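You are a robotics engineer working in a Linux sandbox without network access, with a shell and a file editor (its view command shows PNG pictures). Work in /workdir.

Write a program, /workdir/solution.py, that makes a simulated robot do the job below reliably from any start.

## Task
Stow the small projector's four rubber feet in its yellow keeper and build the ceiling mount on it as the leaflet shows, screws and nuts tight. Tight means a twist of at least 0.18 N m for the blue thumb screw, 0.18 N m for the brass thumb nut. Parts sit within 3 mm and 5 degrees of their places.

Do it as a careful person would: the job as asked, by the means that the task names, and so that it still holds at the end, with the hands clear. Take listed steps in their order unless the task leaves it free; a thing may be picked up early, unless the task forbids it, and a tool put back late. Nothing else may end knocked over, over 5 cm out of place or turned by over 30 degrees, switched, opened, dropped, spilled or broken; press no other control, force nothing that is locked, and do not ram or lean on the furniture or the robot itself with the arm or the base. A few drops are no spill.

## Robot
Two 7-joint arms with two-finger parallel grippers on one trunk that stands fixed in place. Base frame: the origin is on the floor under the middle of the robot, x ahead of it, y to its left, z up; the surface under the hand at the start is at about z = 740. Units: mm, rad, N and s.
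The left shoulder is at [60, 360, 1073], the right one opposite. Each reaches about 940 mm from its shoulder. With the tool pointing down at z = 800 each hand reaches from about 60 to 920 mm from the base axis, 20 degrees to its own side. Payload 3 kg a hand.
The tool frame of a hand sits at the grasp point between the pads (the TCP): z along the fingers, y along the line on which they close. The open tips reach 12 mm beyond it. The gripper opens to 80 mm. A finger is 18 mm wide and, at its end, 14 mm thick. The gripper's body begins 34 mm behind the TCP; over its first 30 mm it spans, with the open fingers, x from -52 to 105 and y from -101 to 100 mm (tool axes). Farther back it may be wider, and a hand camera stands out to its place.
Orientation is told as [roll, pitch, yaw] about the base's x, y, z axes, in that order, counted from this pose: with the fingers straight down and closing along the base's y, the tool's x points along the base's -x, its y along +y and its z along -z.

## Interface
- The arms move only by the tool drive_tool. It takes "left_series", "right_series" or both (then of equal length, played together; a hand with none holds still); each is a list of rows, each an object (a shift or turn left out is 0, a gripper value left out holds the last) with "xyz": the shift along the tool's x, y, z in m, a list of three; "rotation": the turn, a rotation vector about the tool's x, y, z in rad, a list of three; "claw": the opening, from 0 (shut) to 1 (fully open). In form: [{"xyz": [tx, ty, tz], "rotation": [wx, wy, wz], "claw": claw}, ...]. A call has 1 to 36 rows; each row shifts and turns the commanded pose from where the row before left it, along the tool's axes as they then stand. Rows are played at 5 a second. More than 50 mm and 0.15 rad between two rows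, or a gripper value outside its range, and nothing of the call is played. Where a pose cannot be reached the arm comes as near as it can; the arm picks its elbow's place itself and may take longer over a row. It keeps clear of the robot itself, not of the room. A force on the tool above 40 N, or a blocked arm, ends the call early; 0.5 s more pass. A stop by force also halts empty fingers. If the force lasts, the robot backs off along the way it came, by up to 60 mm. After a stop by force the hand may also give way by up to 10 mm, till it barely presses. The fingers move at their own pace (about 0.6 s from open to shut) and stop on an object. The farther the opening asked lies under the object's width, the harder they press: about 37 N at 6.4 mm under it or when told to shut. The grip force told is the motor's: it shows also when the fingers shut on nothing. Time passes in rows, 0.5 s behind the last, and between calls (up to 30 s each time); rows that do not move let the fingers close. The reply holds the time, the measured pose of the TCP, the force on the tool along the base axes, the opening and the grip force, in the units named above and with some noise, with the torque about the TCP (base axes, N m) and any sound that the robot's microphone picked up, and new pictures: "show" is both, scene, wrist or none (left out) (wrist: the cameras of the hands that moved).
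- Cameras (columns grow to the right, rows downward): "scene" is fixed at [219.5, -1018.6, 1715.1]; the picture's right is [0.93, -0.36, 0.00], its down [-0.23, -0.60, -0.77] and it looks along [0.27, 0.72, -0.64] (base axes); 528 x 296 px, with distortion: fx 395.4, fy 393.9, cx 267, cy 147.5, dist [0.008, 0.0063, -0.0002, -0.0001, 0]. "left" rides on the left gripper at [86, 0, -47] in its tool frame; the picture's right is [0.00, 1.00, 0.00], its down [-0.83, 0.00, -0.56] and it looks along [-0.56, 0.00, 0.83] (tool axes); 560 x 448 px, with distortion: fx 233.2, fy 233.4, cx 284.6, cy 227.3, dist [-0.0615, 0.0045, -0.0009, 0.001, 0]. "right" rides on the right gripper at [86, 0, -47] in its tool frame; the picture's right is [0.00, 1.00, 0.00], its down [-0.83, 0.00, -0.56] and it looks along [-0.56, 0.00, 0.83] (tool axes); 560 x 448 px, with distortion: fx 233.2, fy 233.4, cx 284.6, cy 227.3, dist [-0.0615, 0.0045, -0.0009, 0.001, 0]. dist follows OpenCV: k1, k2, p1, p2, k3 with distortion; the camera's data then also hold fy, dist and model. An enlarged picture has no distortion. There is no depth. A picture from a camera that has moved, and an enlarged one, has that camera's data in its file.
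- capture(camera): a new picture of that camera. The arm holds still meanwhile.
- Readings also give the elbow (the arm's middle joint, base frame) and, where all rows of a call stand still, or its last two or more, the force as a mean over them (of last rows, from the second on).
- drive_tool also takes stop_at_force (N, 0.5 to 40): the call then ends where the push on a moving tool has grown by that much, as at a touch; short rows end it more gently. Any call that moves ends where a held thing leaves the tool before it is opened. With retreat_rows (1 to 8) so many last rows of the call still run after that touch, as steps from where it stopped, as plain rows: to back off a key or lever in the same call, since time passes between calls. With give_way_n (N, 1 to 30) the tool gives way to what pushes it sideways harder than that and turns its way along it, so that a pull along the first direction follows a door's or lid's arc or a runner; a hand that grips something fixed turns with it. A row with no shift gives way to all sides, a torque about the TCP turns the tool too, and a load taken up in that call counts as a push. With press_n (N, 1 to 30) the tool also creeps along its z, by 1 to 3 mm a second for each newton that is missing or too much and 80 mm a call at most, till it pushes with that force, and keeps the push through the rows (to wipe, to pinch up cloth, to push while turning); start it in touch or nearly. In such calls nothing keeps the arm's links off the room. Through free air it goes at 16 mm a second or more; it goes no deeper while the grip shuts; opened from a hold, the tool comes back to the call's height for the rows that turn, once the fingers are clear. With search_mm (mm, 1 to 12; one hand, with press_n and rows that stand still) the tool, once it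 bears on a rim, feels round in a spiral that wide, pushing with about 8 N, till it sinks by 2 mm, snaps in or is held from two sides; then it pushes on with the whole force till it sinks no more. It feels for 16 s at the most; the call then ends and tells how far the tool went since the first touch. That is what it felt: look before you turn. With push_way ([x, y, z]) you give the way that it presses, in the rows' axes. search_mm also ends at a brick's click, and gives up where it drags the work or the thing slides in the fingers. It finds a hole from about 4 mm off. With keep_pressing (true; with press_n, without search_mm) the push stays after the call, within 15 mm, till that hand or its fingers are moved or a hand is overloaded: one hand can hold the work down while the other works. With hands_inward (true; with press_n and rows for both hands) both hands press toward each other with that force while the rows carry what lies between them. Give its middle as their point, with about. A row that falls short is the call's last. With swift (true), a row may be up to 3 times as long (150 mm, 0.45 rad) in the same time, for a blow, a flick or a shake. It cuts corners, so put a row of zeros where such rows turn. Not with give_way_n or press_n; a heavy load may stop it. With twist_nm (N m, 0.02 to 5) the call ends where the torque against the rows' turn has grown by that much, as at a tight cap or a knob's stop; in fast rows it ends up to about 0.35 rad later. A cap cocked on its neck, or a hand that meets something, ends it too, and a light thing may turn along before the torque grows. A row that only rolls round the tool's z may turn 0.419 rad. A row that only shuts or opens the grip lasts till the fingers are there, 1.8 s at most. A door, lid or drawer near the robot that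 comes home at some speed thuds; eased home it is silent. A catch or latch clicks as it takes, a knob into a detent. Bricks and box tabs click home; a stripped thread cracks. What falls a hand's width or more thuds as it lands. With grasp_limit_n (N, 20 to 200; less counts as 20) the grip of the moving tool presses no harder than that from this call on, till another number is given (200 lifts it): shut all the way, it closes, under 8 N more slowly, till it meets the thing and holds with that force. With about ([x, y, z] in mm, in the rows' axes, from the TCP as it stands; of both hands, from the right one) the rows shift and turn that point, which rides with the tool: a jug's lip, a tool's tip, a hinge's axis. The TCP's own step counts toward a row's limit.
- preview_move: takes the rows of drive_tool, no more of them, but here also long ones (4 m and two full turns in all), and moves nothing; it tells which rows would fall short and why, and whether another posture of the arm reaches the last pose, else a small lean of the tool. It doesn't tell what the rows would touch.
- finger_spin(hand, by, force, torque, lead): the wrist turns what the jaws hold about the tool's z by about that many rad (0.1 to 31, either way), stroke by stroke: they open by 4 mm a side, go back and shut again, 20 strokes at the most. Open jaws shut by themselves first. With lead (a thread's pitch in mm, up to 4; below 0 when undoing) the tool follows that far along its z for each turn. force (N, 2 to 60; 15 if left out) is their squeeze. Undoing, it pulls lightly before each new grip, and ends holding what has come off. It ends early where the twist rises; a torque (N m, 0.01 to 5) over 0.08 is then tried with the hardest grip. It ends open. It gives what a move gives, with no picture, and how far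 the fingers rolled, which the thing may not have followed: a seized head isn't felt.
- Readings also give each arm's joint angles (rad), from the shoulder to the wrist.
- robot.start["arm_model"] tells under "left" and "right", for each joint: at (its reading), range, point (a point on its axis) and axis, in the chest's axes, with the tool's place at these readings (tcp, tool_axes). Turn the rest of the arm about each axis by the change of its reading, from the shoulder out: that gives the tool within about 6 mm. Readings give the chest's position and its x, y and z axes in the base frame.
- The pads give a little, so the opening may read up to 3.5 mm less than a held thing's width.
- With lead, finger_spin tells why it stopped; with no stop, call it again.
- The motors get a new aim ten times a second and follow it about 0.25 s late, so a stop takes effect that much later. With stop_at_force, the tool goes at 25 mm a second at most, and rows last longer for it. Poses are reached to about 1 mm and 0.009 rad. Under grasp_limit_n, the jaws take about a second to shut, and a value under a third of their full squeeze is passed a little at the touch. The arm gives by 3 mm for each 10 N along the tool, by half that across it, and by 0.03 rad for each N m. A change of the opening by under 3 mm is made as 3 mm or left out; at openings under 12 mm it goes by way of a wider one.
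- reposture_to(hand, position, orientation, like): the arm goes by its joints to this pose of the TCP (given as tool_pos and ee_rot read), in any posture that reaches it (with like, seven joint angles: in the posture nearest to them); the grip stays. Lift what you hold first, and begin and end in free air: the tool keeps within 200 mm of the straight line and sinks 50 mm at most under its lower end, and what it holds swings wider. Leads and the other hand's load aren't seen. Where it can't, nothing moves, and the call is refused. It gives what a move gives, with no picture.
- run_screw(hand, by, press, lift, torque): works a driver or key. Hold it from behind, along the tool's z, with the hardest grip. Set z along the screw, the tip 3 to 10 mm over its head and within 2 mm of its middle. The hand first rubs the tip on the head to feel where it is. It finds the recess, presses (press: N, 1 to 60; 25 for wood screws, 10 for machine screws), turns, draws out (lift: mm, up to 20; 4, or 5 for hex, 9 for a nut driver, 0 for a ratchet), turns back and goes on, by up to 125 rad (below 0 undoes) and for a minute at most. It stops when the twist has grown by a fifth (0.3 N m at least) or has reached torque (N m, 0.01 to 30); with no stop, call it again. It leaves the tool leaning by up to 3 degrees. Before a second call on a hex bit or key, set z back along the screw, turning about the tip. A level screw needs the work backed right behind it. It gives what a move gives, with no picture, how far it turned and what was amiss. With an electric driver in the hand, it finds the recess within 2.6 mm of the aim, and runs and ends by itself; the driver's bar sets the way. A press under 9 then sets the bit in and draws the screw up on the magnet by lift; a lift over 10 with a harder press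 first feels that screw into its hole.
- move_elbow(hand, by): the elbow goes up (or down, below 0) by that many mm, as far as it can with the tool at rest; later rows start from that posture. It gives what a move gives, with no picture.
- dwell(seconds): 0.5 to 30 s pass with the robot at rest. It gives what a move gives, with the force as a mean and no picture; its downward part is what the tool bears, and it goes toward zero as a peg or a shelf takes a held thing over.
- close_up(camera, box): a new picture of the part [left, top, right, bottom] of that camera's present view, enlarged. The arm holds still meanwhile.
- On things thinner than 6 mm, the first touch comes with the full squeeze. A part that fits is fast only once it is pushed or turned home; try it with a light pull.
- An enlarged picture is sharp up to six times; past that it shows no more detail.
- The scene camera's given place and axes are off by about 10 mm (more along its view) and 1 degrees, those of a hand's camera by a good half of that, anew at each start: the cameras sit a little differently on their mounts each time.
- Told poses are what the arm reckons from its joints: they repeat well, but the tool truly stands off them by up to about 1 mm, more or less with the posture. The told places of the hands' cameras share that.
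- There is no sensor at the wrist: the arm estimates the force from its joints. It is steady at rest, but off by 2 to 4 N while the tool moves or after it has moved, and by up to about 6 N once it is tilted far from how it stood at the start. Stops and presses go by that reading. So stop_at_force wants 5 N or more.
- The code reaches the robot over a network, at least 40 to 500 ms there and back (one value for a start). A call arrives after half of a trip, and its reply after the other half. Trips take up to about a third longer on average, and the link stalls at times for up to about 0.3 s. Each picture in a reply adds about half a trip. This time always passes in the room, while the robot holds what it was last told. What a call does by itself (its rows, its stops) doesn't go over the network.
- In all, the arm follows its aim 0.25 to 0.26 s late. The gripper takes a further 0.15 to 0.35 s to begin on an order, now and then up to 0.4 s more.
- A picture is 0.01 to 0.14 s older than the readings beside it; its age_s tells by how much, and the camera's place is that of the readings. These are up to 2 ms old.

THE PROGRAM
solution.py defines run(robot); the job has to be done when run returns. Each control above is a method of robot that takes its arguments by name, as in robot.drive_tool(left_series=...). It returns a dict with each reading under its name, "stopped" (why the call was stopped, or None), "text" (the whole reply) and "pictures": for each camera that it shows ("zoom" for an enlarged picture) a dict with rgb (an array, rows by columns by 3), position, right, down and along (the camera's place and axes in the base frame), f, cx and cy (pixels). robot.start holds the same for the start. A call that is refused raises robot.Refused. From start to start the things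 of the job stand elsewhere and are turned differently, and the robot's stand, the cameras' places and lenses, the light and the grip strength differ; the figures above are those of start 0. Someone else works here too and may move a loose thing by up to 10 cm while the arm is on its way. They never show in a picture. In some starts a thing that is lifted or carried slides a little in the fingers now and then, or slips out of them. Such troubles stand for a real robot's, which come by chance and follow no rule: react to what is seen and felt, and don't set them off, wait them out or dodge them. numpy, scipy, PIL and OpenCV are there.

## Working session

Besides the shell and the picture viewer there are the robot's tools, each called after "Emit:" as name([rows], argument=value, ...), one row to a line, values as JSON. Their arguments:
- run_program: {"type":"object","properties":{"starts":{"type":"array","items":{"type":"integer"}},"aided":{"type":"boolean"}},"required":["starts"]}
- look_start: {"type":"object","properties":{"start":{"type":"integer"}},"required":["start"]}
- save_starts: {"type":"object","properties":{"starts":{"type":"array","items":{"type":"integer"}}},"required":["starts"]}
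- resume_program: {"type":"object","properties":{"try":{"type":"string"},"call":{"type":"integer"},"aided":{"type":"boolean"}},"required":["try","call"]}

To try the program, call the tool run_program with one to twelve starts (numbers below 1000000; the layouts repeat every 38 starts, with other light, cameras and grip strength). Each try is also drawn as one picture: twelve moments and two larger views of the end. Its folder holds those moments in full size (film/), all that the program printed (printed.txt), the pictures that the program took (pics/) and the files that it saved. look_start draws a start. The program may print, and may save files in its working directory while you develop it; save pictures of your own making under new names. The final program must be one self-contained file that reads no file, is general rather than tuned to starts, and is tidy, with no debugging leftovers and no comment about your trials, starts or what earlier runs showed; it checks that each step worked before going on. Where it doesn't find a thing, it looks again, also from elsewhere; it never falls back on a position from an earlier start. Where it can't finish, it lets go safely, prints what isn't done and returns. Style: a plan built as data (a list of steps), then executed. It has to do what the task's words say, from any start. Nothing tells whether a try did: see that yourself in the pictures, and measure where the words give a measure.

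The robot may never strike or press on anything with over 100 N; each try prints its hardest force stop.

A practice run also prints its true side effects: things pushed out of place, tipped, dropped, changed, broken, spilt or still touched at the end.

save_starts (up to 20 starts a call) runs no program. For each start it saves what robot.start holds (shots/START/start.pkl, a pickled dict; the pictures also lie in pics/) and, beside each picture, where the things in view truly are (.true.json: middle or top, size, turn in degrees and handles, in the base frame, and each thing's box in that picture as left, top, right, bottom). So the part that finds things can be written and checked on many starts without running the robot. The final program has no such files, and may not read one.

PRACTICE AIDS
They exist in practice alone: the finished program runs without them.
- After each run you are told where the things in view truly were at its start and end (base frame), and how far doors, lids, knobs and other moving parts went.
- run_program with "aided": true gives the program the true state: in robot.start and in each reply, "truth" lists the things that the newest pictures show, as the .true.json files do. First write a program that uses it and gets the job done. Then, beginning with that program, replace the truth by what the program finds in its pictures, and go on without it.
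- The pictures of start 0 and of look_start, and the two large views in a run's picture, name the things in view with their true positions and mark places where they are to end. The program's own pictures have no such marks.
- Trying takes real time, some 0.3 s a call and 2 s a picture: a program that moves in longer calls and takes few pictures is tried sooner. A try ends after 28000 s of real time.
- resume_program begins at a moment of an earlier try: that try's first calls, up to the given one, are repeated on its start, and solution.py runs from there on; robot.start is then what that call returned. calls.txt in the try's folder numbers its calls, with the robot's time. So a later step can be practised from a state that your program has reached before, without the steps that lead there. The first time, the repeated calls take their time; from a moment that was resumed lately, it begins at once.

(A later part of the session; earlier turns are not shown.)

View /workdir/runs/034_start1/film.png

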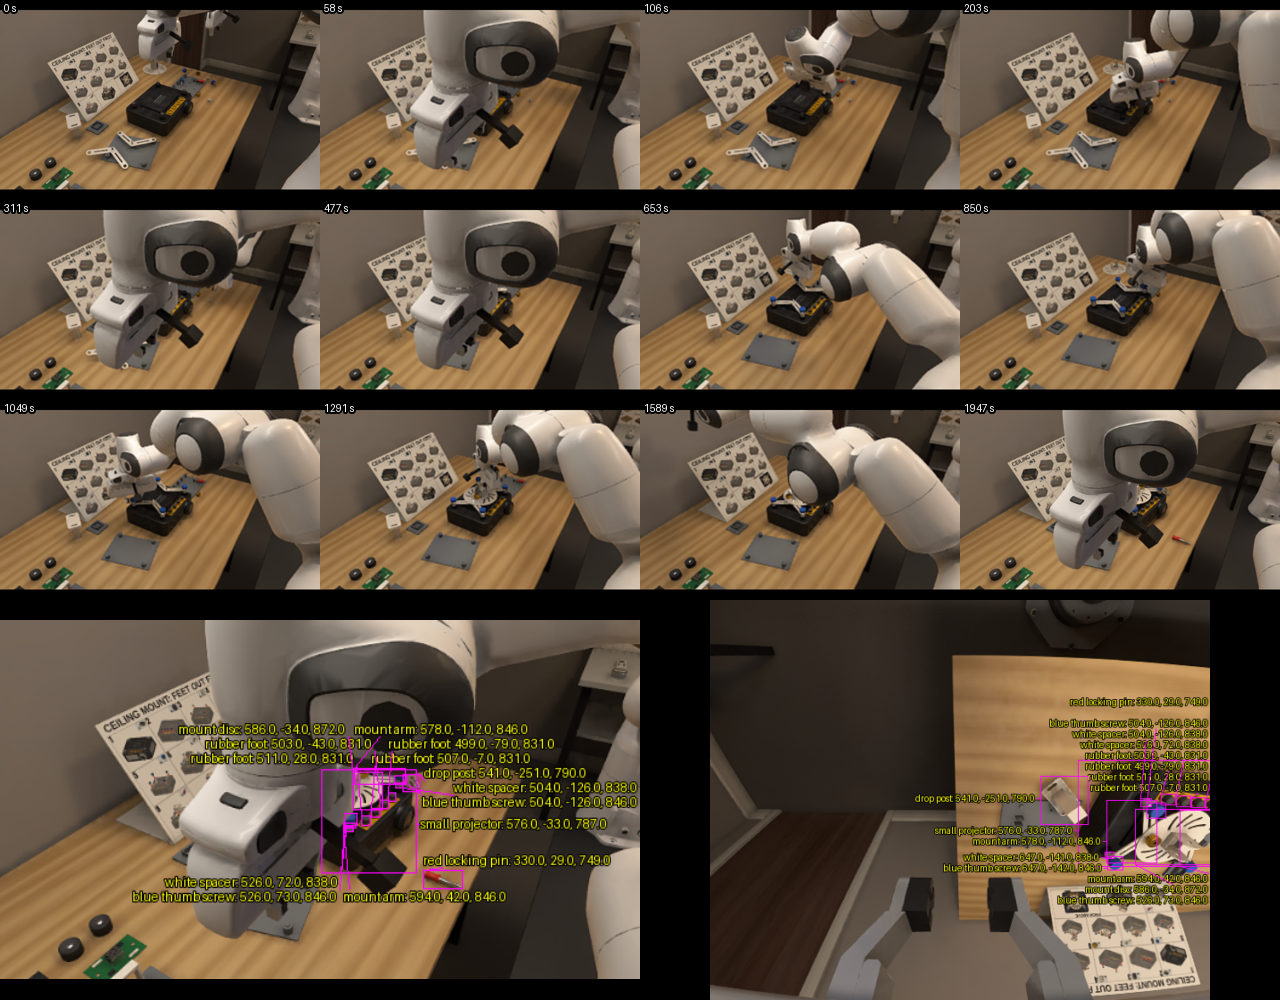

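```bash
cd /workdir && wc -l src/*.py && ls runs | tail
```

```text
   321 src/a_geometry.py
   270 src/b_models.py
   251 src/c_vision.py
    97 src/d_arm.py
   152 src/e_hand.py
   124 src/f_scene.py
   224 src/g_search.py
   386 src/h_planner.py
    47 src/i_plan.py
   264 src/j_scout.py
   337 src/k_work.py
    11 src/l_run.py
  2484 total
028_start4
029_start4
030_start4
031_start1
031_start24
031_start31
031_start9
032_start24
033_start24
034_start1
```

```bash
cd /workdir && cat src/a_geometry.py src/b_models.py
```

```text
"""Stow a projector's rubber feet and build the ceiling mount on it.

Every part is described by a small solid model. The hand cameras are calibrated on the yellow keeper, the
parts are found by colour and measured by fitting their models to edges, and a planner picks grasps that
are within reach and clear of everything on the table. Units: mm, rad, N.
"""
from collections import Counter, namedtuple
from contextlib import contextmanager, suppress
from dataclasses import dataclass
from itertools import chain, compress, cycle

import cv2
import numpy as np
from scipy.optimize import least_squares
from scipy.spatial.transform import Rotation

cv2.setNumThreads(1)


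# ---------------------------------------------------------------------------------------------- geometry

X, Y, Z = np.eye(3)
DOWN = np.diag([-1.0, 1.0, -1.0])
rad = np.radians


def unit(v):
    v = np.asarray(v, float)
    return v / np.maximum(np.linalg.norm(v, axis=-1, keepdims=True), 1e-12)


def dot(a, b):
    return (a * b).sum(-1)


def wrap(angle):
    return (angle + np.pi) % (2 * np.pi) - np.pi


def rotation(axis, angle):
    """Rotation matrices about one unit axis, for an angle or an array of angles."""
    k = np.array([[0, -axis[2], axis[1]], [axis[2], 0, -axis[0]], [-axis[1], axis[0], 0]], float)
    angle = np.asarray(angle, float)[..., None, None]
    return np.eye(3) + np.sin(angle) * k + (1 - np.cos(angle)) * (k @ k)


def frame(position=(0, 0, 0), axes=np.eye(3)):
    axes, position = np.asarray(axes, float), np.asarray(position, float)
    pose = np.zeros(np.broadcast_shapes(axes.shape[:-2], position.shape[:-1]) + (4, 4))
    pose[..., :3, :3], pose[..., :3, 3], pose[..., 3, 3] = axes, position, 1
    return pose


def shift(x=0.0, y=0.0, z=0.0):
    return frame((x, y, z))


def turn(axis, angle):
    return frame(axes=rotation(axis, angle))


def inverse(pose):
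    axes = np.swapaxes(pose[..., :3, :3], -1, -2)
    return frame(-(axes @ pose[..., :3, 3:])[..., 0], axes)


def apply(pose, points):
    return np.asarray(points, float) @ pose[:3, :3].T + pose[:3, 3]


def carried(poses, spheres):
    """Spheres (x, y, z, radius) given in a frame, for each of some poses of that frame."""
    points = spheres[..., :3] @ np.swapaxes(poses[:, :3, :3], 1, 2) + poses[:, None, :3, 3]
    return np.dstack([points, np.broadcast_to(spheres[..., 3], points.shape[:2])])


def from_twist(twist):
    return frame(twist[:3], Rotation.from_rotvec(twist[3:]).as_matrix())


def to_twist(pose):
    return np.r_[pose[:3, 3], Rotation.from_matrix(pose[:3, :3]).as_rotvec()]


def apart(a, b):
    """Distance and angle between two poses."""
    twist = to_twist(inverse(a) @ b)
    return np.linalg.norm(twist[:3]), np.linalg.norm(twist[3:])


def between(a, b, share):
    return a @ from_twist(share * to_twist(inverse(a) @ b))


def angle_between(a, b):
    return np.arccos(np.clip(dot(unit(a), unit(b)), -1, 1))


def swing(a, b):
    """The shortest rotation that takes direction a to direction b."""
    axis = np.cross(unit(a), unit(b))
    if np.linalg.norm(axis) < 1e-9:
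        axis = np.cross(a, [0.36, 0.48, 0.8])
    return rotation(unit(axis), angle_between(a, b))


def heading(pose):
    return np.arctan2(pose[1, 0], pose[0, 0])


def circle(x, y, radius):
    a = np.linspace(0, 2 * np.pi, 72, endpoint=False)
    return np.c_[x + radius * np.cos(a), y + radius * np.sin(a)]


def arc(x, y, radius, first, last):
    a = np.linspace(first, last, 16)
    return np.c_[x + radius * np.cos(a), y + radius * np.sin(a)]


def rectangle(half_x, half_y, corner=0.0):
    signs = [(1, 1), (-1, 1), (-1, -1), (1, -1)]
    if not corner:
        return np.array(signs) * [half_x, half_y]
    return np.vstack([arc(sx * (half_x - corner), sy * (half_y - corner), corner, k * np.pi / 2, (k + 1) * np.pi / 2)
                      for k, (sx, sy) in enumerate(signs)])


def slot(line, radius):
    """The outline round a line of points."""
    line = np.asarray(line, float)
    ways = unit(np.gradient(line, axis=0))
    right = radius * np.c_[ways[:, 1], -ways[:, 0]]
    first, last = np.arctan2(*right[[0, -1]].T[::-1])
    return np.vstack([line + right, arc(*line[-1], radius, last, last + np.pi),
                      (line - right)[::-1], arc(*line[0], radius, first + np.pi, first + 2 * np.pi)])


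class Solids:
    """A set of upright prisms with rounded corners (boxes and cylinders), each in a frame of its own."""

    SIDES = np.arange(16) * np.pi / 8
    NORMALS = np.vstack([np.c_[np.cos(SIDES), np.sin(SIDES), np.zeros(16)], Z, -Z])

    def __init__(self, poses=(), sizes=()):
        self.poses = np.reshape(poses, (-1, 4, 4)).astype(float)
        self.sizes = np.reshape(sizes, (-1, 4)).astype(float)  # three half sizes and the corner radius

    def __len__(self):
        return len(self.sizes)

    def __add__(self, other):
        return Solids(np.vstack([self.poses, other.poses]), np.vstack([self.sizes, other.sizes]))

    def moved(self, pose):
        return Solids(pose @ self.poses, self.sizes)

    def local(self, points):
        return (points[None] - self.poses[:, None, :3, 3]) @ self.poses[:, :3, :3]

    def distances(self, points):
        """Signed distance from each solid (rows) to each point (columns)."""
        over = np.abs(self.local(np.asarray(points, float))) - self.sizes[:, None, :3]
        corner = self.sizes[:, None, 3]
        x, y, z = over[..., 0] + corner, over[..., 1] + corner, over[..., 2]
        side = np.hypot(np.maximum(x, 0), np.maximum(y, 0)) + np.minimum(np.maximum(x, y), 0) - corner
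        return np.hypot(np.maximum(side, 0), np.maximum(z, 0)) + np.minimum(np.maximum(side, z), 0)

    def distance(self, points):
        return self.distances(points).min(0, initial=1e3)

    def near(self, point, radius):
        keep = self.distances([point])[:, 0] < radius
        return Solids(self.poses[keep], self.sizes[keep])

    def bounds(self):
        """The lowest and the highest corner of a box in base axes round each solid."""
        axes, corner = self.poses[:, :3, :3], self.sizes[:, 3:]
        core = self.sizes[:, :3] - corner * [1, 1, 0]
        half = (np.abs(axes) @ core[..., None])[..., 0] + corner * np.hypot(axes[..., 0], axes[..., 1])
        return self.poses[:, :3, 3] - half, self.poses[:, :3, 3] + half

    def room(self, spheres, most):
        """The narrowest gap, up to most, between the solids and each group of spheres (groups x spheres x 4)."""
        flat = spheres.reshape(-1, 4)
        gaps = np.full(len(flat), float(most))
        low, high = (np.ascontiguousarray((flat[:, :3] + side * (flat[:, 3:] + most)).T) for side in (-1, 1))
        starts, ends = self.bounds()
        for k in np.flatnonzero(((starts < high.max(1, initial=-1e9)) & (ends > low.min(1, initial=1e9))).all(1)):
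            near = np.flatnonzero(low[2] < ends[k, 2])
            for axis in (0, 1):
                near = near[(low[axis, near] < ends[k, axis]) & (high[axis, near] > starts[k, axis])]
            gap = Solids(self.poses[k], self.sizes[k]).distances(flat[near, :3])[0] - flat[near, 3]
            gaps[near] = np.minimum(gaps[near], gap)
        return gaps.reshape(spheres.shape[:2]).min(1, initial=most)

    def hits(self, eye, points, shrink=0.25):
        """For each ray from the eye to a point, the share of its length at which it first meets a solid."""
        if not len(self) or not len(points):
            return np.full(len(points), np.inf)
        corner = self.sizes[:, 3:]
        core = np.c_[self.sizes[:, :2] - corner, self.sizes[:, 2]]
        reach = core @ np.abs(self.NORMALS).T + 0.98 * corner * (self.NORMALS[:, 2] == 0) - shrink
        origin = self.local(np.array([eye]))
        room = (reach[:, None] - origin @ self.NORMALS.T).astype(np.float32)
        rate = ((self.local(points) - origin) @ self.NORMALS.T).astype(np.float32)
        rate[np.abs(rate) < 1e-6] = 1e-6
        share = room / rate
        enter = np.where(rate < 0, share, 0).max(-1)
        leave = np.where(rate > 0, share, np.inf).min(-1)
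        return np.where((enter < leave) & (enter > 0), enter, np.inf).min(0)

    def hulls(self):
        """The corner points of each solid."""
        a = self.SIDES + np.pi / 16
        way = np.c_[np.cos(a), np.sin(a)]
        corner = self.sizes[:, None, 3:]
        ring = np.sign(way) * (self.sizes[:, None, :2] - corner) + corner * way
        height = np.broadcast_to(self.sizes[:, None, 2:3], ring.shape[:2] + (1,))
        points = np.hstack([np.dstack([ring, height]), np.dstack([ring, -height])])
        return points @ np.swapaxes(self.poses[:, :3, :3], 1, 2) + self.poses[:, None, :3, 3]


def block(low, high, corner=0.0, at=np.eye(4)):
    low, high = np.array(low, float), np.array(high, float)
    return Solids(at @ frame((low + high) / 2), np.r_[(high - low) / 2, corner])


def cylinder(radius, z0, z1, at=np.eye(4)):
    return block((-radius, -radius, z0), (radius, radius, z1), radius, at)


class Shape:
    """A rigid model: solids that hide and collide, and the edges that show in a picture."""

    def __init__(self, spacing=1.5):
        self.spacing = spacing
        self.solids = Solids()
        self.edges = np.zeros((0, 13))  # point, tangent, the two face normals, 1 if rounded
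        self.cones = []

    def add(self, *solids):
        self.solids = sum(solids, self.solids)
        return self

    def edge(self, at, points, tangents, one, other, rounded=False):
        vectors = [np.broadcast_to(v, points.shape) @ at[:3, :3].T for v in (tangents, one, other)]
        self.edges = np.vstack([self.edges, np.c_[np.hstack([apply(at, points)] + vectors), [rounded] * len(points)]])

    def lathe(self, profile, at=np.eye(4), solid=True):
        """A turned body. The profile lists (radius, height) with the material on its left; a third figure is the
        radius of a rounded edge, which shows only as an outline."""
        fillets = [corner[2] if len(corner) > 2 else 0 for corner in profile]
        profile = np.array([corner[:2] for corner in profile], float)
        ways = unit(np.diff(profile, axis=0))
        for corner, fillet, before, after in zip(profile[1:-1], fillets[1:], ways, ways[1:]):
            if before[0] * after[1] - before[1] * after[0] > 0.4:
                r, z = corner + 0.27 * fillet * (after - before)
                a = np.linspace(0, 2 * np.pi, max(20, int(2 * np.pi * r / self.spacing)), endpoint=False)
                out = np.c_[np.cos(a), np.sin(a), 0 * a]
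                self.edge(at, r * out + z * Z, np.cross(Z, out), before[1] * out - before[0] * Z,
                          after[1] * out - after[0] * Z, fillet > 0)
        for (r0, z0), (r1, z1), low, high in zip(profile, profile[1:], fillets, fillets[1:]):
            if z1 - z0 > 1.2:
                self.cones.append((at, r0, z0 + low, r1, z1 - high))
            if solid and z1 > z0:
                self.add(cylinder(min(r0, r1), z0 + 0.3 * low, z1 - 0.3 * high, at))
        return self

    def wall(self, outline, z0, z1, at=np.eye(4), hole=False, foot=True):
        """The edges of an outline (anticlockwise) drawn out from z0 to z1; a hole shows only its near rim."""
        outline = np.asarray(outline, float)
        outline = outline[np.linalg.norm(outline - np.roll(outline, 1, 0), axis=1) > 1e-6]
        steps = np.roll(outline, -1, 0) - outline
        lengths = np.linalg.norm(steps, axis=1)
        ends = np.cumsum(lengths)
        count = max(16, int(ends[-1] / self.spacing))
        along = (np.arange(count) + 0.5) * ends[-1] / count
        k = np.searchsorted(ends, along)
        ways = np.c_[unit(steps), 0 * lengths]
        points = np.c_[outline[k], 0 * k] + ways[k] * (along - ends[k] + lengths[k])[:, None]
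        out = np.cross(ways, Z)
        self.edge(at, points + z1 * Z, ways[k], Z, Z if hole else out[k])
        if foot:
            self.edge(at, points + z0 * Z, ways[k], -Z, -Z if hole else out[k])
        if not hole and z1 - z0 > 4:
            heights = np.arange(z0 + 1, z1 - 0.5, self.spacing)
            for i in np.flatnonzero(np.cross(np.roll(ways, 1, 0), ways)[:, 2] > 0.6):
                self.edge(at, np.r_[outline[i], 0] + heights[:, None] * Z, Z, out[i - 1], out[i])
        return self

    def box(self, low, high, corner=0.0, at=np.eye(4), foot=True):
        low, high = np.array(low, float), np.array(high, float)
        outline = rectangle(*(high - low)[:2] / 2, corner) + (high + low)[:2] / 2
        return self.wall(outline, low[2], high[2], at, foot=foot).add(block(low, high, corner, at))

    def include(self, other, at=np.eye(4)):
        e = other.edges
        turned = [e[:, k:k + 3] @ at[:3, :3].T for k in (3, 6, 9)]
        self.edges = np.vstack([self.edges, np.hstack([apply(at, e[:, :3])] + turned + [e[:, 12:]])])
        self.cones += [(at @ cone[0],) + cone[1:] for cone in other.cones]
        return self.add(other.solids.moved(at))

    def facing(self, eye):
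        """Points and tangents of the edges and outlines that face an eye given in the model's frame."""
        e = self.edges
        sight = unit(eye - e[:, :3])
        one, other = dot(sight, e[:, 6:9]), dot(sight, e[:, 9:12])
        seen = (np.maximum(one, other) > 0.03) & ((e[:, 12] == 0) | (np.minimum(one, other) < 0))
        found = [e[seen, :6]]
        for at, r0, z0, r1, z1 in self.cones:
            x, y, z = apply(inverse(at), eye)
            touch = (r0 + (z - z0) * (r1 - r0) / (z1 - z0)) / max(np.hypot(x, y), 1e-6)
            if abs(touch) < 0.9:
                count = max(1, int((z1 - z0) / self.spacing * 1.5))
                share = (np.arange(count)[:, None] + 0.5) / count
                for a in np.arctan2(y, x) + np.array([-1, 1]) * np.arccos(touch):
                    low, high = apply(at, [[r * np.cos(a), r * np.sin(a), h] for r, h in ((r0, z0), (r1, z1))])
                    found.append(np.c_[low + share * (high - low), np.tile(unit(high - low), (count, 1))])
        found = np.vstack(found)
        return found[:, :3], found[:, 3:]
# ------------------------------------------------------------------------------------------------ models

SOCKETS = [(100, 72), (100, -72), (-100, -72), (-100, 72)]
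RINGS = [(x, -82.4) for x in (-54, -18, 18, 54)]
DECK, PLATEAU, RING_FLOOR, SOCKET_FLOOR = 80.0, 88.0, 82.0, 89.0
ARM_TOP, DISC_TOP, STUD_X = 108.0, 111.0, 56.0
CHEEK, PIN_HEIGHT = 18.6, 27.0
SPINS = turn(Z, np.arange(24) * np.pi / 12)
HALVES, FIXED = SPINS[::12], SPINS[:1]


def keeper_shape():
    shape = Shape(1.5).box((-69, -95.4, RING_FLOOR - 0.5), (69, -69.4, RING_FLOOR), foot=False)
    for x, y in RINGS:
        shape.lathe([(11.77, 0), (11.77, 5.8), (9.68, 5.8), (9.68, 5)], shift(x, y, RING_FLOOR), solid=False)
        shape.add(cylinder(11.77, 0, 5.8, shift(x, y, RING_FLOOR)))
    return shape


def projector_shape():
    shape = keeper_shape().add(block((-130, -105, 0), (130, 105, DECK - 3), 14),
                               block((-126, -101, DECK - 3), (126, 101, DECK), 14),
                               block((-77.5, -56, DECK), (77.5, 56, PLATEAU), 10),
                               cylinder(35, 105, 127, shift(72, 0, 42) @ turn(X, np.pi / 2)))
    for x, y in SOCKETS:
        shape.lathe([(12.75, DECK), (12.75, 93.8, 0.6), (9.8, 93.8), (9.8, 93)], shift(x, y), solid=False)
        shape.add(cylinder(12.75, DECK, SOCKET_FLOOR, shift(x, y)))
        for k in range(8):
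            shape.add(block((9.3, -4.5, SOCKET_FLOOR), (12.3, 4.5, 94), 0, shift(x, y) @ turn(Z, k * np.pi / 4)))
        for radius in (4.8, 2.65):
            shape.wall(circle(x, y, radius), SOCKET_FLOOR, 89.3, hole=True, foot=False)
    return shape


def foot_shape():
    return Shape(1.0).lathe([(0, 0), (8.2, 0, 1.5), (8.2, 16.8, 2.0), (0, 16.8)])


def spacer_shape():
    return Shape(1.0).lathe([(2.75, 1), (2.75, 0), (8.28, 0, 1.2), (8.28, 16.1), (5.4, 16.1), (4.65, 18.6),
                             (2.75, 18.6), (2.75, 17.6)])


def screw_shape():
    return Shape(1.0).lathe([(0, -22.3), (1.7, -22.3), (2.25, -21.4), (2.25, 0), (8.4, 0), (8.4, 2.1), (4.9, 2.1), (4.9, 7),
                             (12.7, 7, 0.9), (12.7, 19, 0.9), (0, 19)])


def nut_shape():
    return Shape(1.0).lathe([(3, 1), (3, 0), (7.2, 0), (7.2, 5.4), (13.05, 5.4), (12.55, 15.9), (3, 15.9), (3, 15)])


def pin_shape():
    return Shape(1.0).lathe([(0, -46), (1.7, -46), (3.55, -42), (3.55, 0), (9, 0), (9, 3), (7.45, 7), (7.45, 22),
                             (9, 26), (9, 29), (8, 30), (0, 30)])


def arm_shape():
    hole, width = np.array([44.0, 72.0]), 11.5
    a, quarter = np.arctan2(hole[1], hole[0]), np.pi / 2
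    shape = Shape(1.5).wall(np.vstack([arc(hole[0], -hole[1], width, -a - quarter, quarter - a), [[width / np.sin(a), 0]],
                                       arc(*hole, width, a - quarter, a + quarter),
                                       arc(0, 0, width, a + quarter, 3 * quarter - a)]), -3, 0)
    for side in (-1, 1):
        end = hole * [1, side]
        shape.wall(circle(*end, 6), -3, 0, hole=True).wall(slot([0.24 * end, 0.75 * end], 2.6), -3, 0, hole=True)
        shape.add(block((-width, -width, -3), (np.hypot(*hole) + width, width, 0), width, turn(Z, side * a)))
    return shape.lathe([(2.95, 0), (2.95, 14.7), (2.35, 15.5), (0, 15.5)]).add(block((-5, -7, -20), (5, 7, -3)))


def disc_shape():
    shape = Shape(2.0).lathe([(0, -3), (75, -3), (75, 0), (0, 0)])
    for half in (np.eye(4), turn(Z, np.pi)):
        cheek = half @ turn(X, np.pi / 2)
        shape.wall(circle(STUD_X, 0, 4.3), -3, 0, half, hole=True)
        shape.wall(np.vstack([[[-18.5, 0], [18.5, 0]], arc(0, 27, 18.5, 0, np.pi)]), 15.7, CHEEK, cheek)
        shape.wall(circle(0, PIN_HEIGHT, 4.5), 15.7, CHEEK, cheek, hole=True)
        shape.add(block((-18.5, 0, 15.7), (18.5, 27, CHEEK), 0, cheek), cylinder(18.5, 15.7, CHEEK, cheek @ shift(y=27)))
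        shape.box((15.7, -15.7, 0), (18.5, 15.7, 12), at=half)
        radii = np.linspace(36.3, 63, 9)
        for middle in (52, 78, 104, 130):
            a = rad(middle - 0.72 * (radii - 49.5))
            shape.wall(slot(np.c_[radii * np.cos(a), radii * np.sin(a)], 2.95), -3, 0, half, hole=True)
    return shape


def post_shape():
    shape = Shape(2.0).box((-45, -25, 77), (45, 25, 88), 7).box((-14.8, -14.8, 0), (14.8, 14.8, 77))
    for x in (-32, 32):
        shape.wall(slot([(x, -9), (x, 9)], 3.5), 77, 88, hole=True)
    return shape.wall(circle(0, 0, 4.6), -14.8, 14.8, shift(z=PIN_HEIGHT) @ turn(X, np.pi / 2), hole=True)


def screw_tray_shape():
    shape = Shape(3.0).box((-76.2, -95.1, 0), (76.2, 95.1, 7))
    for y in (-69, -23, 23, 69):
        shape.lathe([(7.3, 7), (7.3, 32.2), (3.4, 32.2), (3.4, 31)], shift(48.4, y)).add(cylinder(2.5, 7, 12, shift(1, y)))
    return shape.add(cylinder(2.5, 7, 12, shift(-49, 23)), cylinder(2.5, 7, 12, shift(-49, 69)),
                     block((-34, -63, 7), (-11, -42, 26)))


def arm_tray_shape():
    shape = Shape(3.0).box((-94.8, -71.8, 0), (94.8, 71.8, 6.2))
    for x, y in rectangle(72, 57.7):
        shape.lathe([(8.8, 6.2), (8.8, 24), (5.2, 24), (5.2, 26.6), (0, 26.6)], shift(x, y))
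    return shape


def stand_shape():
    shape = Shape(2.0).box((-35, -35, 0), (35, 35, 6.3)).wall(rectangle(18.4, 18.4), 6.3, 17.4, foot=False)
    return shape.wall(rectangle(16, 16), 6.3, 17.4, hole=True, foot=False).add(
        *(block((16, -18.4, 6.3), (18.4, 18.4, 17.4), 0, side) for side in SPINS[::6]))


def leaflet_shape():
    board = turn(Y, rad(27))
    return Shape(6.0).wall(rectangle(150, 212) + [150, 0], -1, 0, board @ turn(Y, -np.pi / 2), foot=False).add(
        block((0, -212, 0), (6, 212, 300), 0, board))


def balls(low, high, radius):
    """Spheres (x, y, z, radius) that line a box from inside."""
    steps = [np.linspace(a + radius, b - radius, int(np.ceil((b - a - 2 * radius) / (1.5 * radius))) + 1)
             for a, b in zip(low, high)]
    index = np.indices([len(s) for s in steps]).reshape(3, -1).T
    index = index[((index == 0) | (index == index.max(0))).any(1)]
    return np.c_[np.array([s[k] for s, k in zip(steps, index.T)]).T, np.full(len(index), radius)]


FINGER_BOXES = [((-8.8, 0, -6), (8.8, 14, 12.2), 3.5), ((-10, 3, -22), (10, 21, -6), 6), ((-11, 5, -36), (11, 27, -20), 7)]
FINGER = np.vstack([balls(*box) for box in FINGER_BOXES])
PALM = np.vstack([balls((-26, -102, -58), (26, 102, -34), 12), balls((-32, -102, -102), (32, 102, -50), 22),
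                  balls((-54, -18, -82), (-26, 18, -44), 12), balls((68, -24, -70), (107, 24, -29), 12),
                  [[38, 0, -76, 18], [58, 0, -66, 18], [0, 0, -120, 48], [0, 0, -160, 50], [0, 0, -215, 55]]])


def finger_balls(gap):
    return np.vstack([(FINGER + [0, gap / 2, 0, 0]) * [1, side, 1, 1] for side in (1, -1)])


def hand_solids(gap):
    """What hides the view of the hand's own camera."""
    return sum((block(low, high, 0, turn(Z, half) @ shift(y=gap / 2)) for low, high, _ in FINGER_BOXES
                for half in (0, np.pi)), block((-26, -102, -100), (26, 102, -34)))


PAD_MIDDLE, TIP = 3.4, 12.2  # along the tool's z
TO_LENS = unit([86, 0, -50])  # from the pads, in the tool's axes
Grip = namedtuple('Grip', 'tool width opening cost square spare', defaults=[False, False])


def grips(centre, width, angles, backs=(0,), cost=0.0, about=FIXED, square=True):
    """Grips that close along y on a centre: they lean about y by the angles and may be drawn back a little."""
    return [Grip(frame(centre) @ spun @ turn(Y, rad(angle)) @ frame(axes=DOWN) @ shift(z=-PAD_MIDDLE - back), width, width + 9,
                 cost + (back / 8) ** 2, square and angle == 0) for spun in about for angle in angles for back in backs]


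def head_on(tool):
    """Whether the camera looks along a turned part that the tool holds, so that its tilt doesn't show."""
    return tool[2, :3] @ TO_LENS > 0.92


class Kind:
    """What all things of one sort share: shape, colour, symmetries, grips and the ways to lie.

    leans: how it rests on a level surface; tilts: how else it may be found; painted: the heights between which it
    has its colour; holds: the grips to try (a kind without any stands level on the table); spares: more grips, only
    to get it out of an awkward place.
    """

    def __init__(self, name, shape, colour, turns=FIXED, holds=(), leans=((Y, 0),), tilts=(), painted=(-99, 130), spares=()):
        self.name, self.shape, self.colour, self.turns = name, shape, colour, turns
        self.round = len(turns) > 2
        self.grips = [grip._replace(cost=grip.cost + 3 * (self.round and head_on(grip.tool))) for grip in self.fitting(holds)]
        self.spares = self.fitting(self.varied([*holds, *spares], 1500)) if holds else []
        self.proof = 0.62 if holds else 0.5  # the merit from which a find counts
        corners = shape.solids.hulls().reshape(-1, 3)
        self.middle = (corners.min(0) + corners.max(0)) / 2
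        self.radius = np.linalg.norm(corners - self.middle, axis=1).max()
        self.rests = [self.resting(turn(axis, rad(angle))) for axis, angle in leans]
        leans = np.array([turn(axis, rad(angle)) for axis, angle in [*leans, *tilts]])
        self.attitudes = (SPINS[:, None] @ leans).reshape(-1, 4, 4)
        low, high = corners.min(0), corners.max(0)
        margin, count = 6 + self.radius / 20, int(np.clip(2 * self.radius, 60, 240))
        points = np.random.default_rng(0).uniform(low - margin, high + margin, (30000, 3))
        distance = shape.solids.distance(points)
        skin = np.vstack([shape.edges[::1 + len(shape.edges) // 80, :3], points[np.abs(distance + 0.3) < 0.3][:30]])
        self.balls = np.c_[skin, np.zeros(len(skin))]
        distance = np.maximum(distance, np.maximum(painted[0] - points[:, 2], points[:, 2] - painted[1]))
        self.inner = points[distance < -0.4][:count]  # points that have its colour, and points around it that don't
        if high[2] - low[2] < 50 and not self.round:
            points[:, 2] = np.median(self.inner[:, 2])
            distance = shape.solids.distance(points)
        self.outer = points[(distance > 3) & (distance < margin)][:count]

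    def fitting(self, holds):
        """The grips in which the open hand is clear of the thing itself."""
        spheres = [carried(grip.tool[None], np.vstack([PALM, finger_balls(grip.opening)])) for grip in holds]
        return list(compress(holds, self.shape.solids.room(np.vstack(spheres), 2) > 1)) if holds else []

    def varied(self, holds, count):
        """Grips near the given ones: off the pads' middle, leaning a little otherwise, and with the jaws less open."""
        random, pad = np.random.default_rng(0), shift(z=PAD_MIDDLE)
        jogs = random.uniform(-1, 1, (count, 7)) * [5.5, 0, 1, 0, 0.15, 0, 0.13 * self.round]
        return [Grip(turn(Z, jog[6]) @ grip.tool @ pad @ from_twist(jog[:6]) @ inverse(pad), grip.width, grip.width + 5,
                     grip.cost + 1 + (jog[0] / 6) ** 2, spare=True) for grip, jog in zip(cycle(holds), jogs)]

    def resting(self, lean):
        """The leaning pose that has the middle over the origin and the lowest point at height zero."""
        x, y, _ = apply(lean, self.middle)
        return shift(-x, -y, -self.shape.solids.moved(lean).bounds()[0][:, 2].min()) @ lean


AROUND, BACKWARDS = range(-135, 136, 15), range(150, 211, 15)
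ANY_SIDE = ((Y, 0), (Y, 90), (Y, 180))
PROPPED = ((Y, 45), (Y, 135))
QUARTER = turn(Z, [np.pi / 2])


def end_grips(low, high, backs):
    """Grips on the two ends of a turned part, to get it out of a narrow place."""
    return grips((0, 0, (low + high) / 2), high - low, [0], backs, 0.5, turn(X, [np.pi / 2, -np.pi / 2]), square=False)


FOOT = Kind('rubber foot', foot_shape(), 'dark', SPINS,
            grips((0, 0, 11.5), 16.4, AROUND, (2, 4.5, 7.5)) + end_grips(0, 16.8, (2.5, 6)), ANY_SIDE[:2])
SPACER = Kind('spacer', spacer_shape(), 'white', SPINS,
              grips((0, 0, 11), 16.7, AROUND, (2, 4.5, 7.5)) + end_grips(0, 18.6, (2.5, 6)), ANY_SIDE, PROPPED,
              spares=grips((0, 0, 6), 16.7, [*AROUND, *BACKWARDS], (2, 7.5)))
SCREW = Kind('thumb screw', screw_shape(), 'blue', SPINS,
             grips((0, 0, 13), 25.8, AROUND, (0, 3, 6)) + end_grips(-22.3, 19, (0, 3.5)),
             ANY_SIDE[1:], ((Y, 0), (Y, 70), (Y, 110)), (7, 19),
             grips((0, 0, 13), 25.8, BACKWARDS, (3, 6)) + grips((0, 0, -15), 4.5, [*AROUND, *BACKWARDS], (2, 5, 7), 0.5))
NUT = Kind('thumb nut', nut_shape(), 'yellow', SPINS,
           grips((0, 0, 10.5), 26.4, AROUND, (1, 3.5, 6)) + end_grips(0, 15.9, (1, 5, 9)), ANY_SIDE, PROPPED,
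           spares=grips((0, 0, 10.5), 26.4, BACKWARDS, (3.5, 6)))
PIN = Kind('locking pin', pin_shape(), 'red', SPINS, grips((0, 0, 15), 16.0, AROUND, (0, 3, 6)),
           ((Y, 82.6),), ((Y, 90),), (0, 30), grips((0, 0, -15), 7.1, AROUND, (4, 7), 0.5))
ARM = Kind('mount arm', arm_shape(), 'white', FIXED,
           grips((0, 0, 9), 5.9, [0], [1.5], about=SPINS) + grips((0, 0, 12.5), 5.9, [-20, 20], cost=0.3, about=SPINS[::2])
           + grips((0, 0, 13.8), 5.9, [-40, 40], cost=0.8, about=SPINS[::2]),
           ((Y, 18.6),), ((Y, 0), (X, 10), (X, -10)), (-3, 0))
DISC = Kind('mount disc', disc_shape(), 'white', HALVES,
            grips((0, 0, 30), 37.2, range(-60, 61, 10))
            + grips((0, 17.1, 24), 37.0, range(-60, 61, 15), cost=1.5, about=QUARTER)
            + grips((0, -17.1, 24), 37.0, range(-60, 61, 15), cost=1.5, about=QUARTER))
POST = Kind('drop post', post_shape(), 'white', HALVES,
            grips((0, 0, 81), 50.0, range(-30, 31, 10)) + grips((24, 0, 82.5), 50.0, range(30, 136, 15), cost=0.3)
            + grips((-24, 0, 82.5), 50.0, range(-135, -29, 15), cost=0.3)
            + grips((0, 0, 60), 29.6, [-120, -105, -90, -75, -60, 60, 75, 90, 105, 120], [6], 0.2, QUARTER),
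            ((Y, 0), (X, 82.4), (Y, 68.6)), ((X, 36), (Y, 36), (Y, 180)),
            spares=[grip for z in (12, 35, 55) for grip in grips((0, 0, z), 29.6, [*AROUND, *BACKWARDS], (0, 6), 0.5, SPINS[:7:6])])
PROJECTOR = Kind('projector', projector_shape(), 'dark', painted=(70, 80))
KEEPER = Kind('keeper', keeper_shape(), 'yellow')
SCREW_TRAY = Kind('screw tray', screw_tray_shape(), 'grey')
ARM_TRAY = Kind('arm tray', arm_tray_shape(), 'grey', HALVES)
STAND = Kind('post stand', stand_shape(), 'grey', HALVES)
LEAFLET = Kind('leaflet', leaflet_shape(), 'white')
STOCK = {LEAFLET: 1, DISC: 1, ARM: 2, POST: 1, SCREW_TRAY: 1, ARM_TRAY: 1, STAND: 1, PIN: 1, SCREW: 4, NUT: 2, SPACER: 4,
         FOOT: 4}


# For dragging the projector: grips on each of its sockets, and points all round its sides.
SOCKET_GRIPS = [grips((x, y, 91), 28.5, [0], about=SPINS[::2]) + grips((x, y, 94), 28.5, [-40, -20, 20, 40], about=SPINS[::2])
                for x, y in SOCKETS]
# For centring an arm's end round its spacer: grips across each of its legs.
LEG_GRIPS = {side: grips((27.3, 44.7 * side, -1.5), 23.0, [-20, 0, 20], [4.5], about=turn(Z, side * np.arctan2(72, 44)) @ HALVES)
             for side in (-1, 1)}
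LABEL = block((-42, -18, PLATEAU), (42, 18, PLATEAU + 10))
FLANKS = Shape(10.0).box((-130, -105, 4), (130, 105, 76), 14).box((37, -127, 4), (107, -105, 40)).edges[:, :4] * [1, 1, 1, 0]
```

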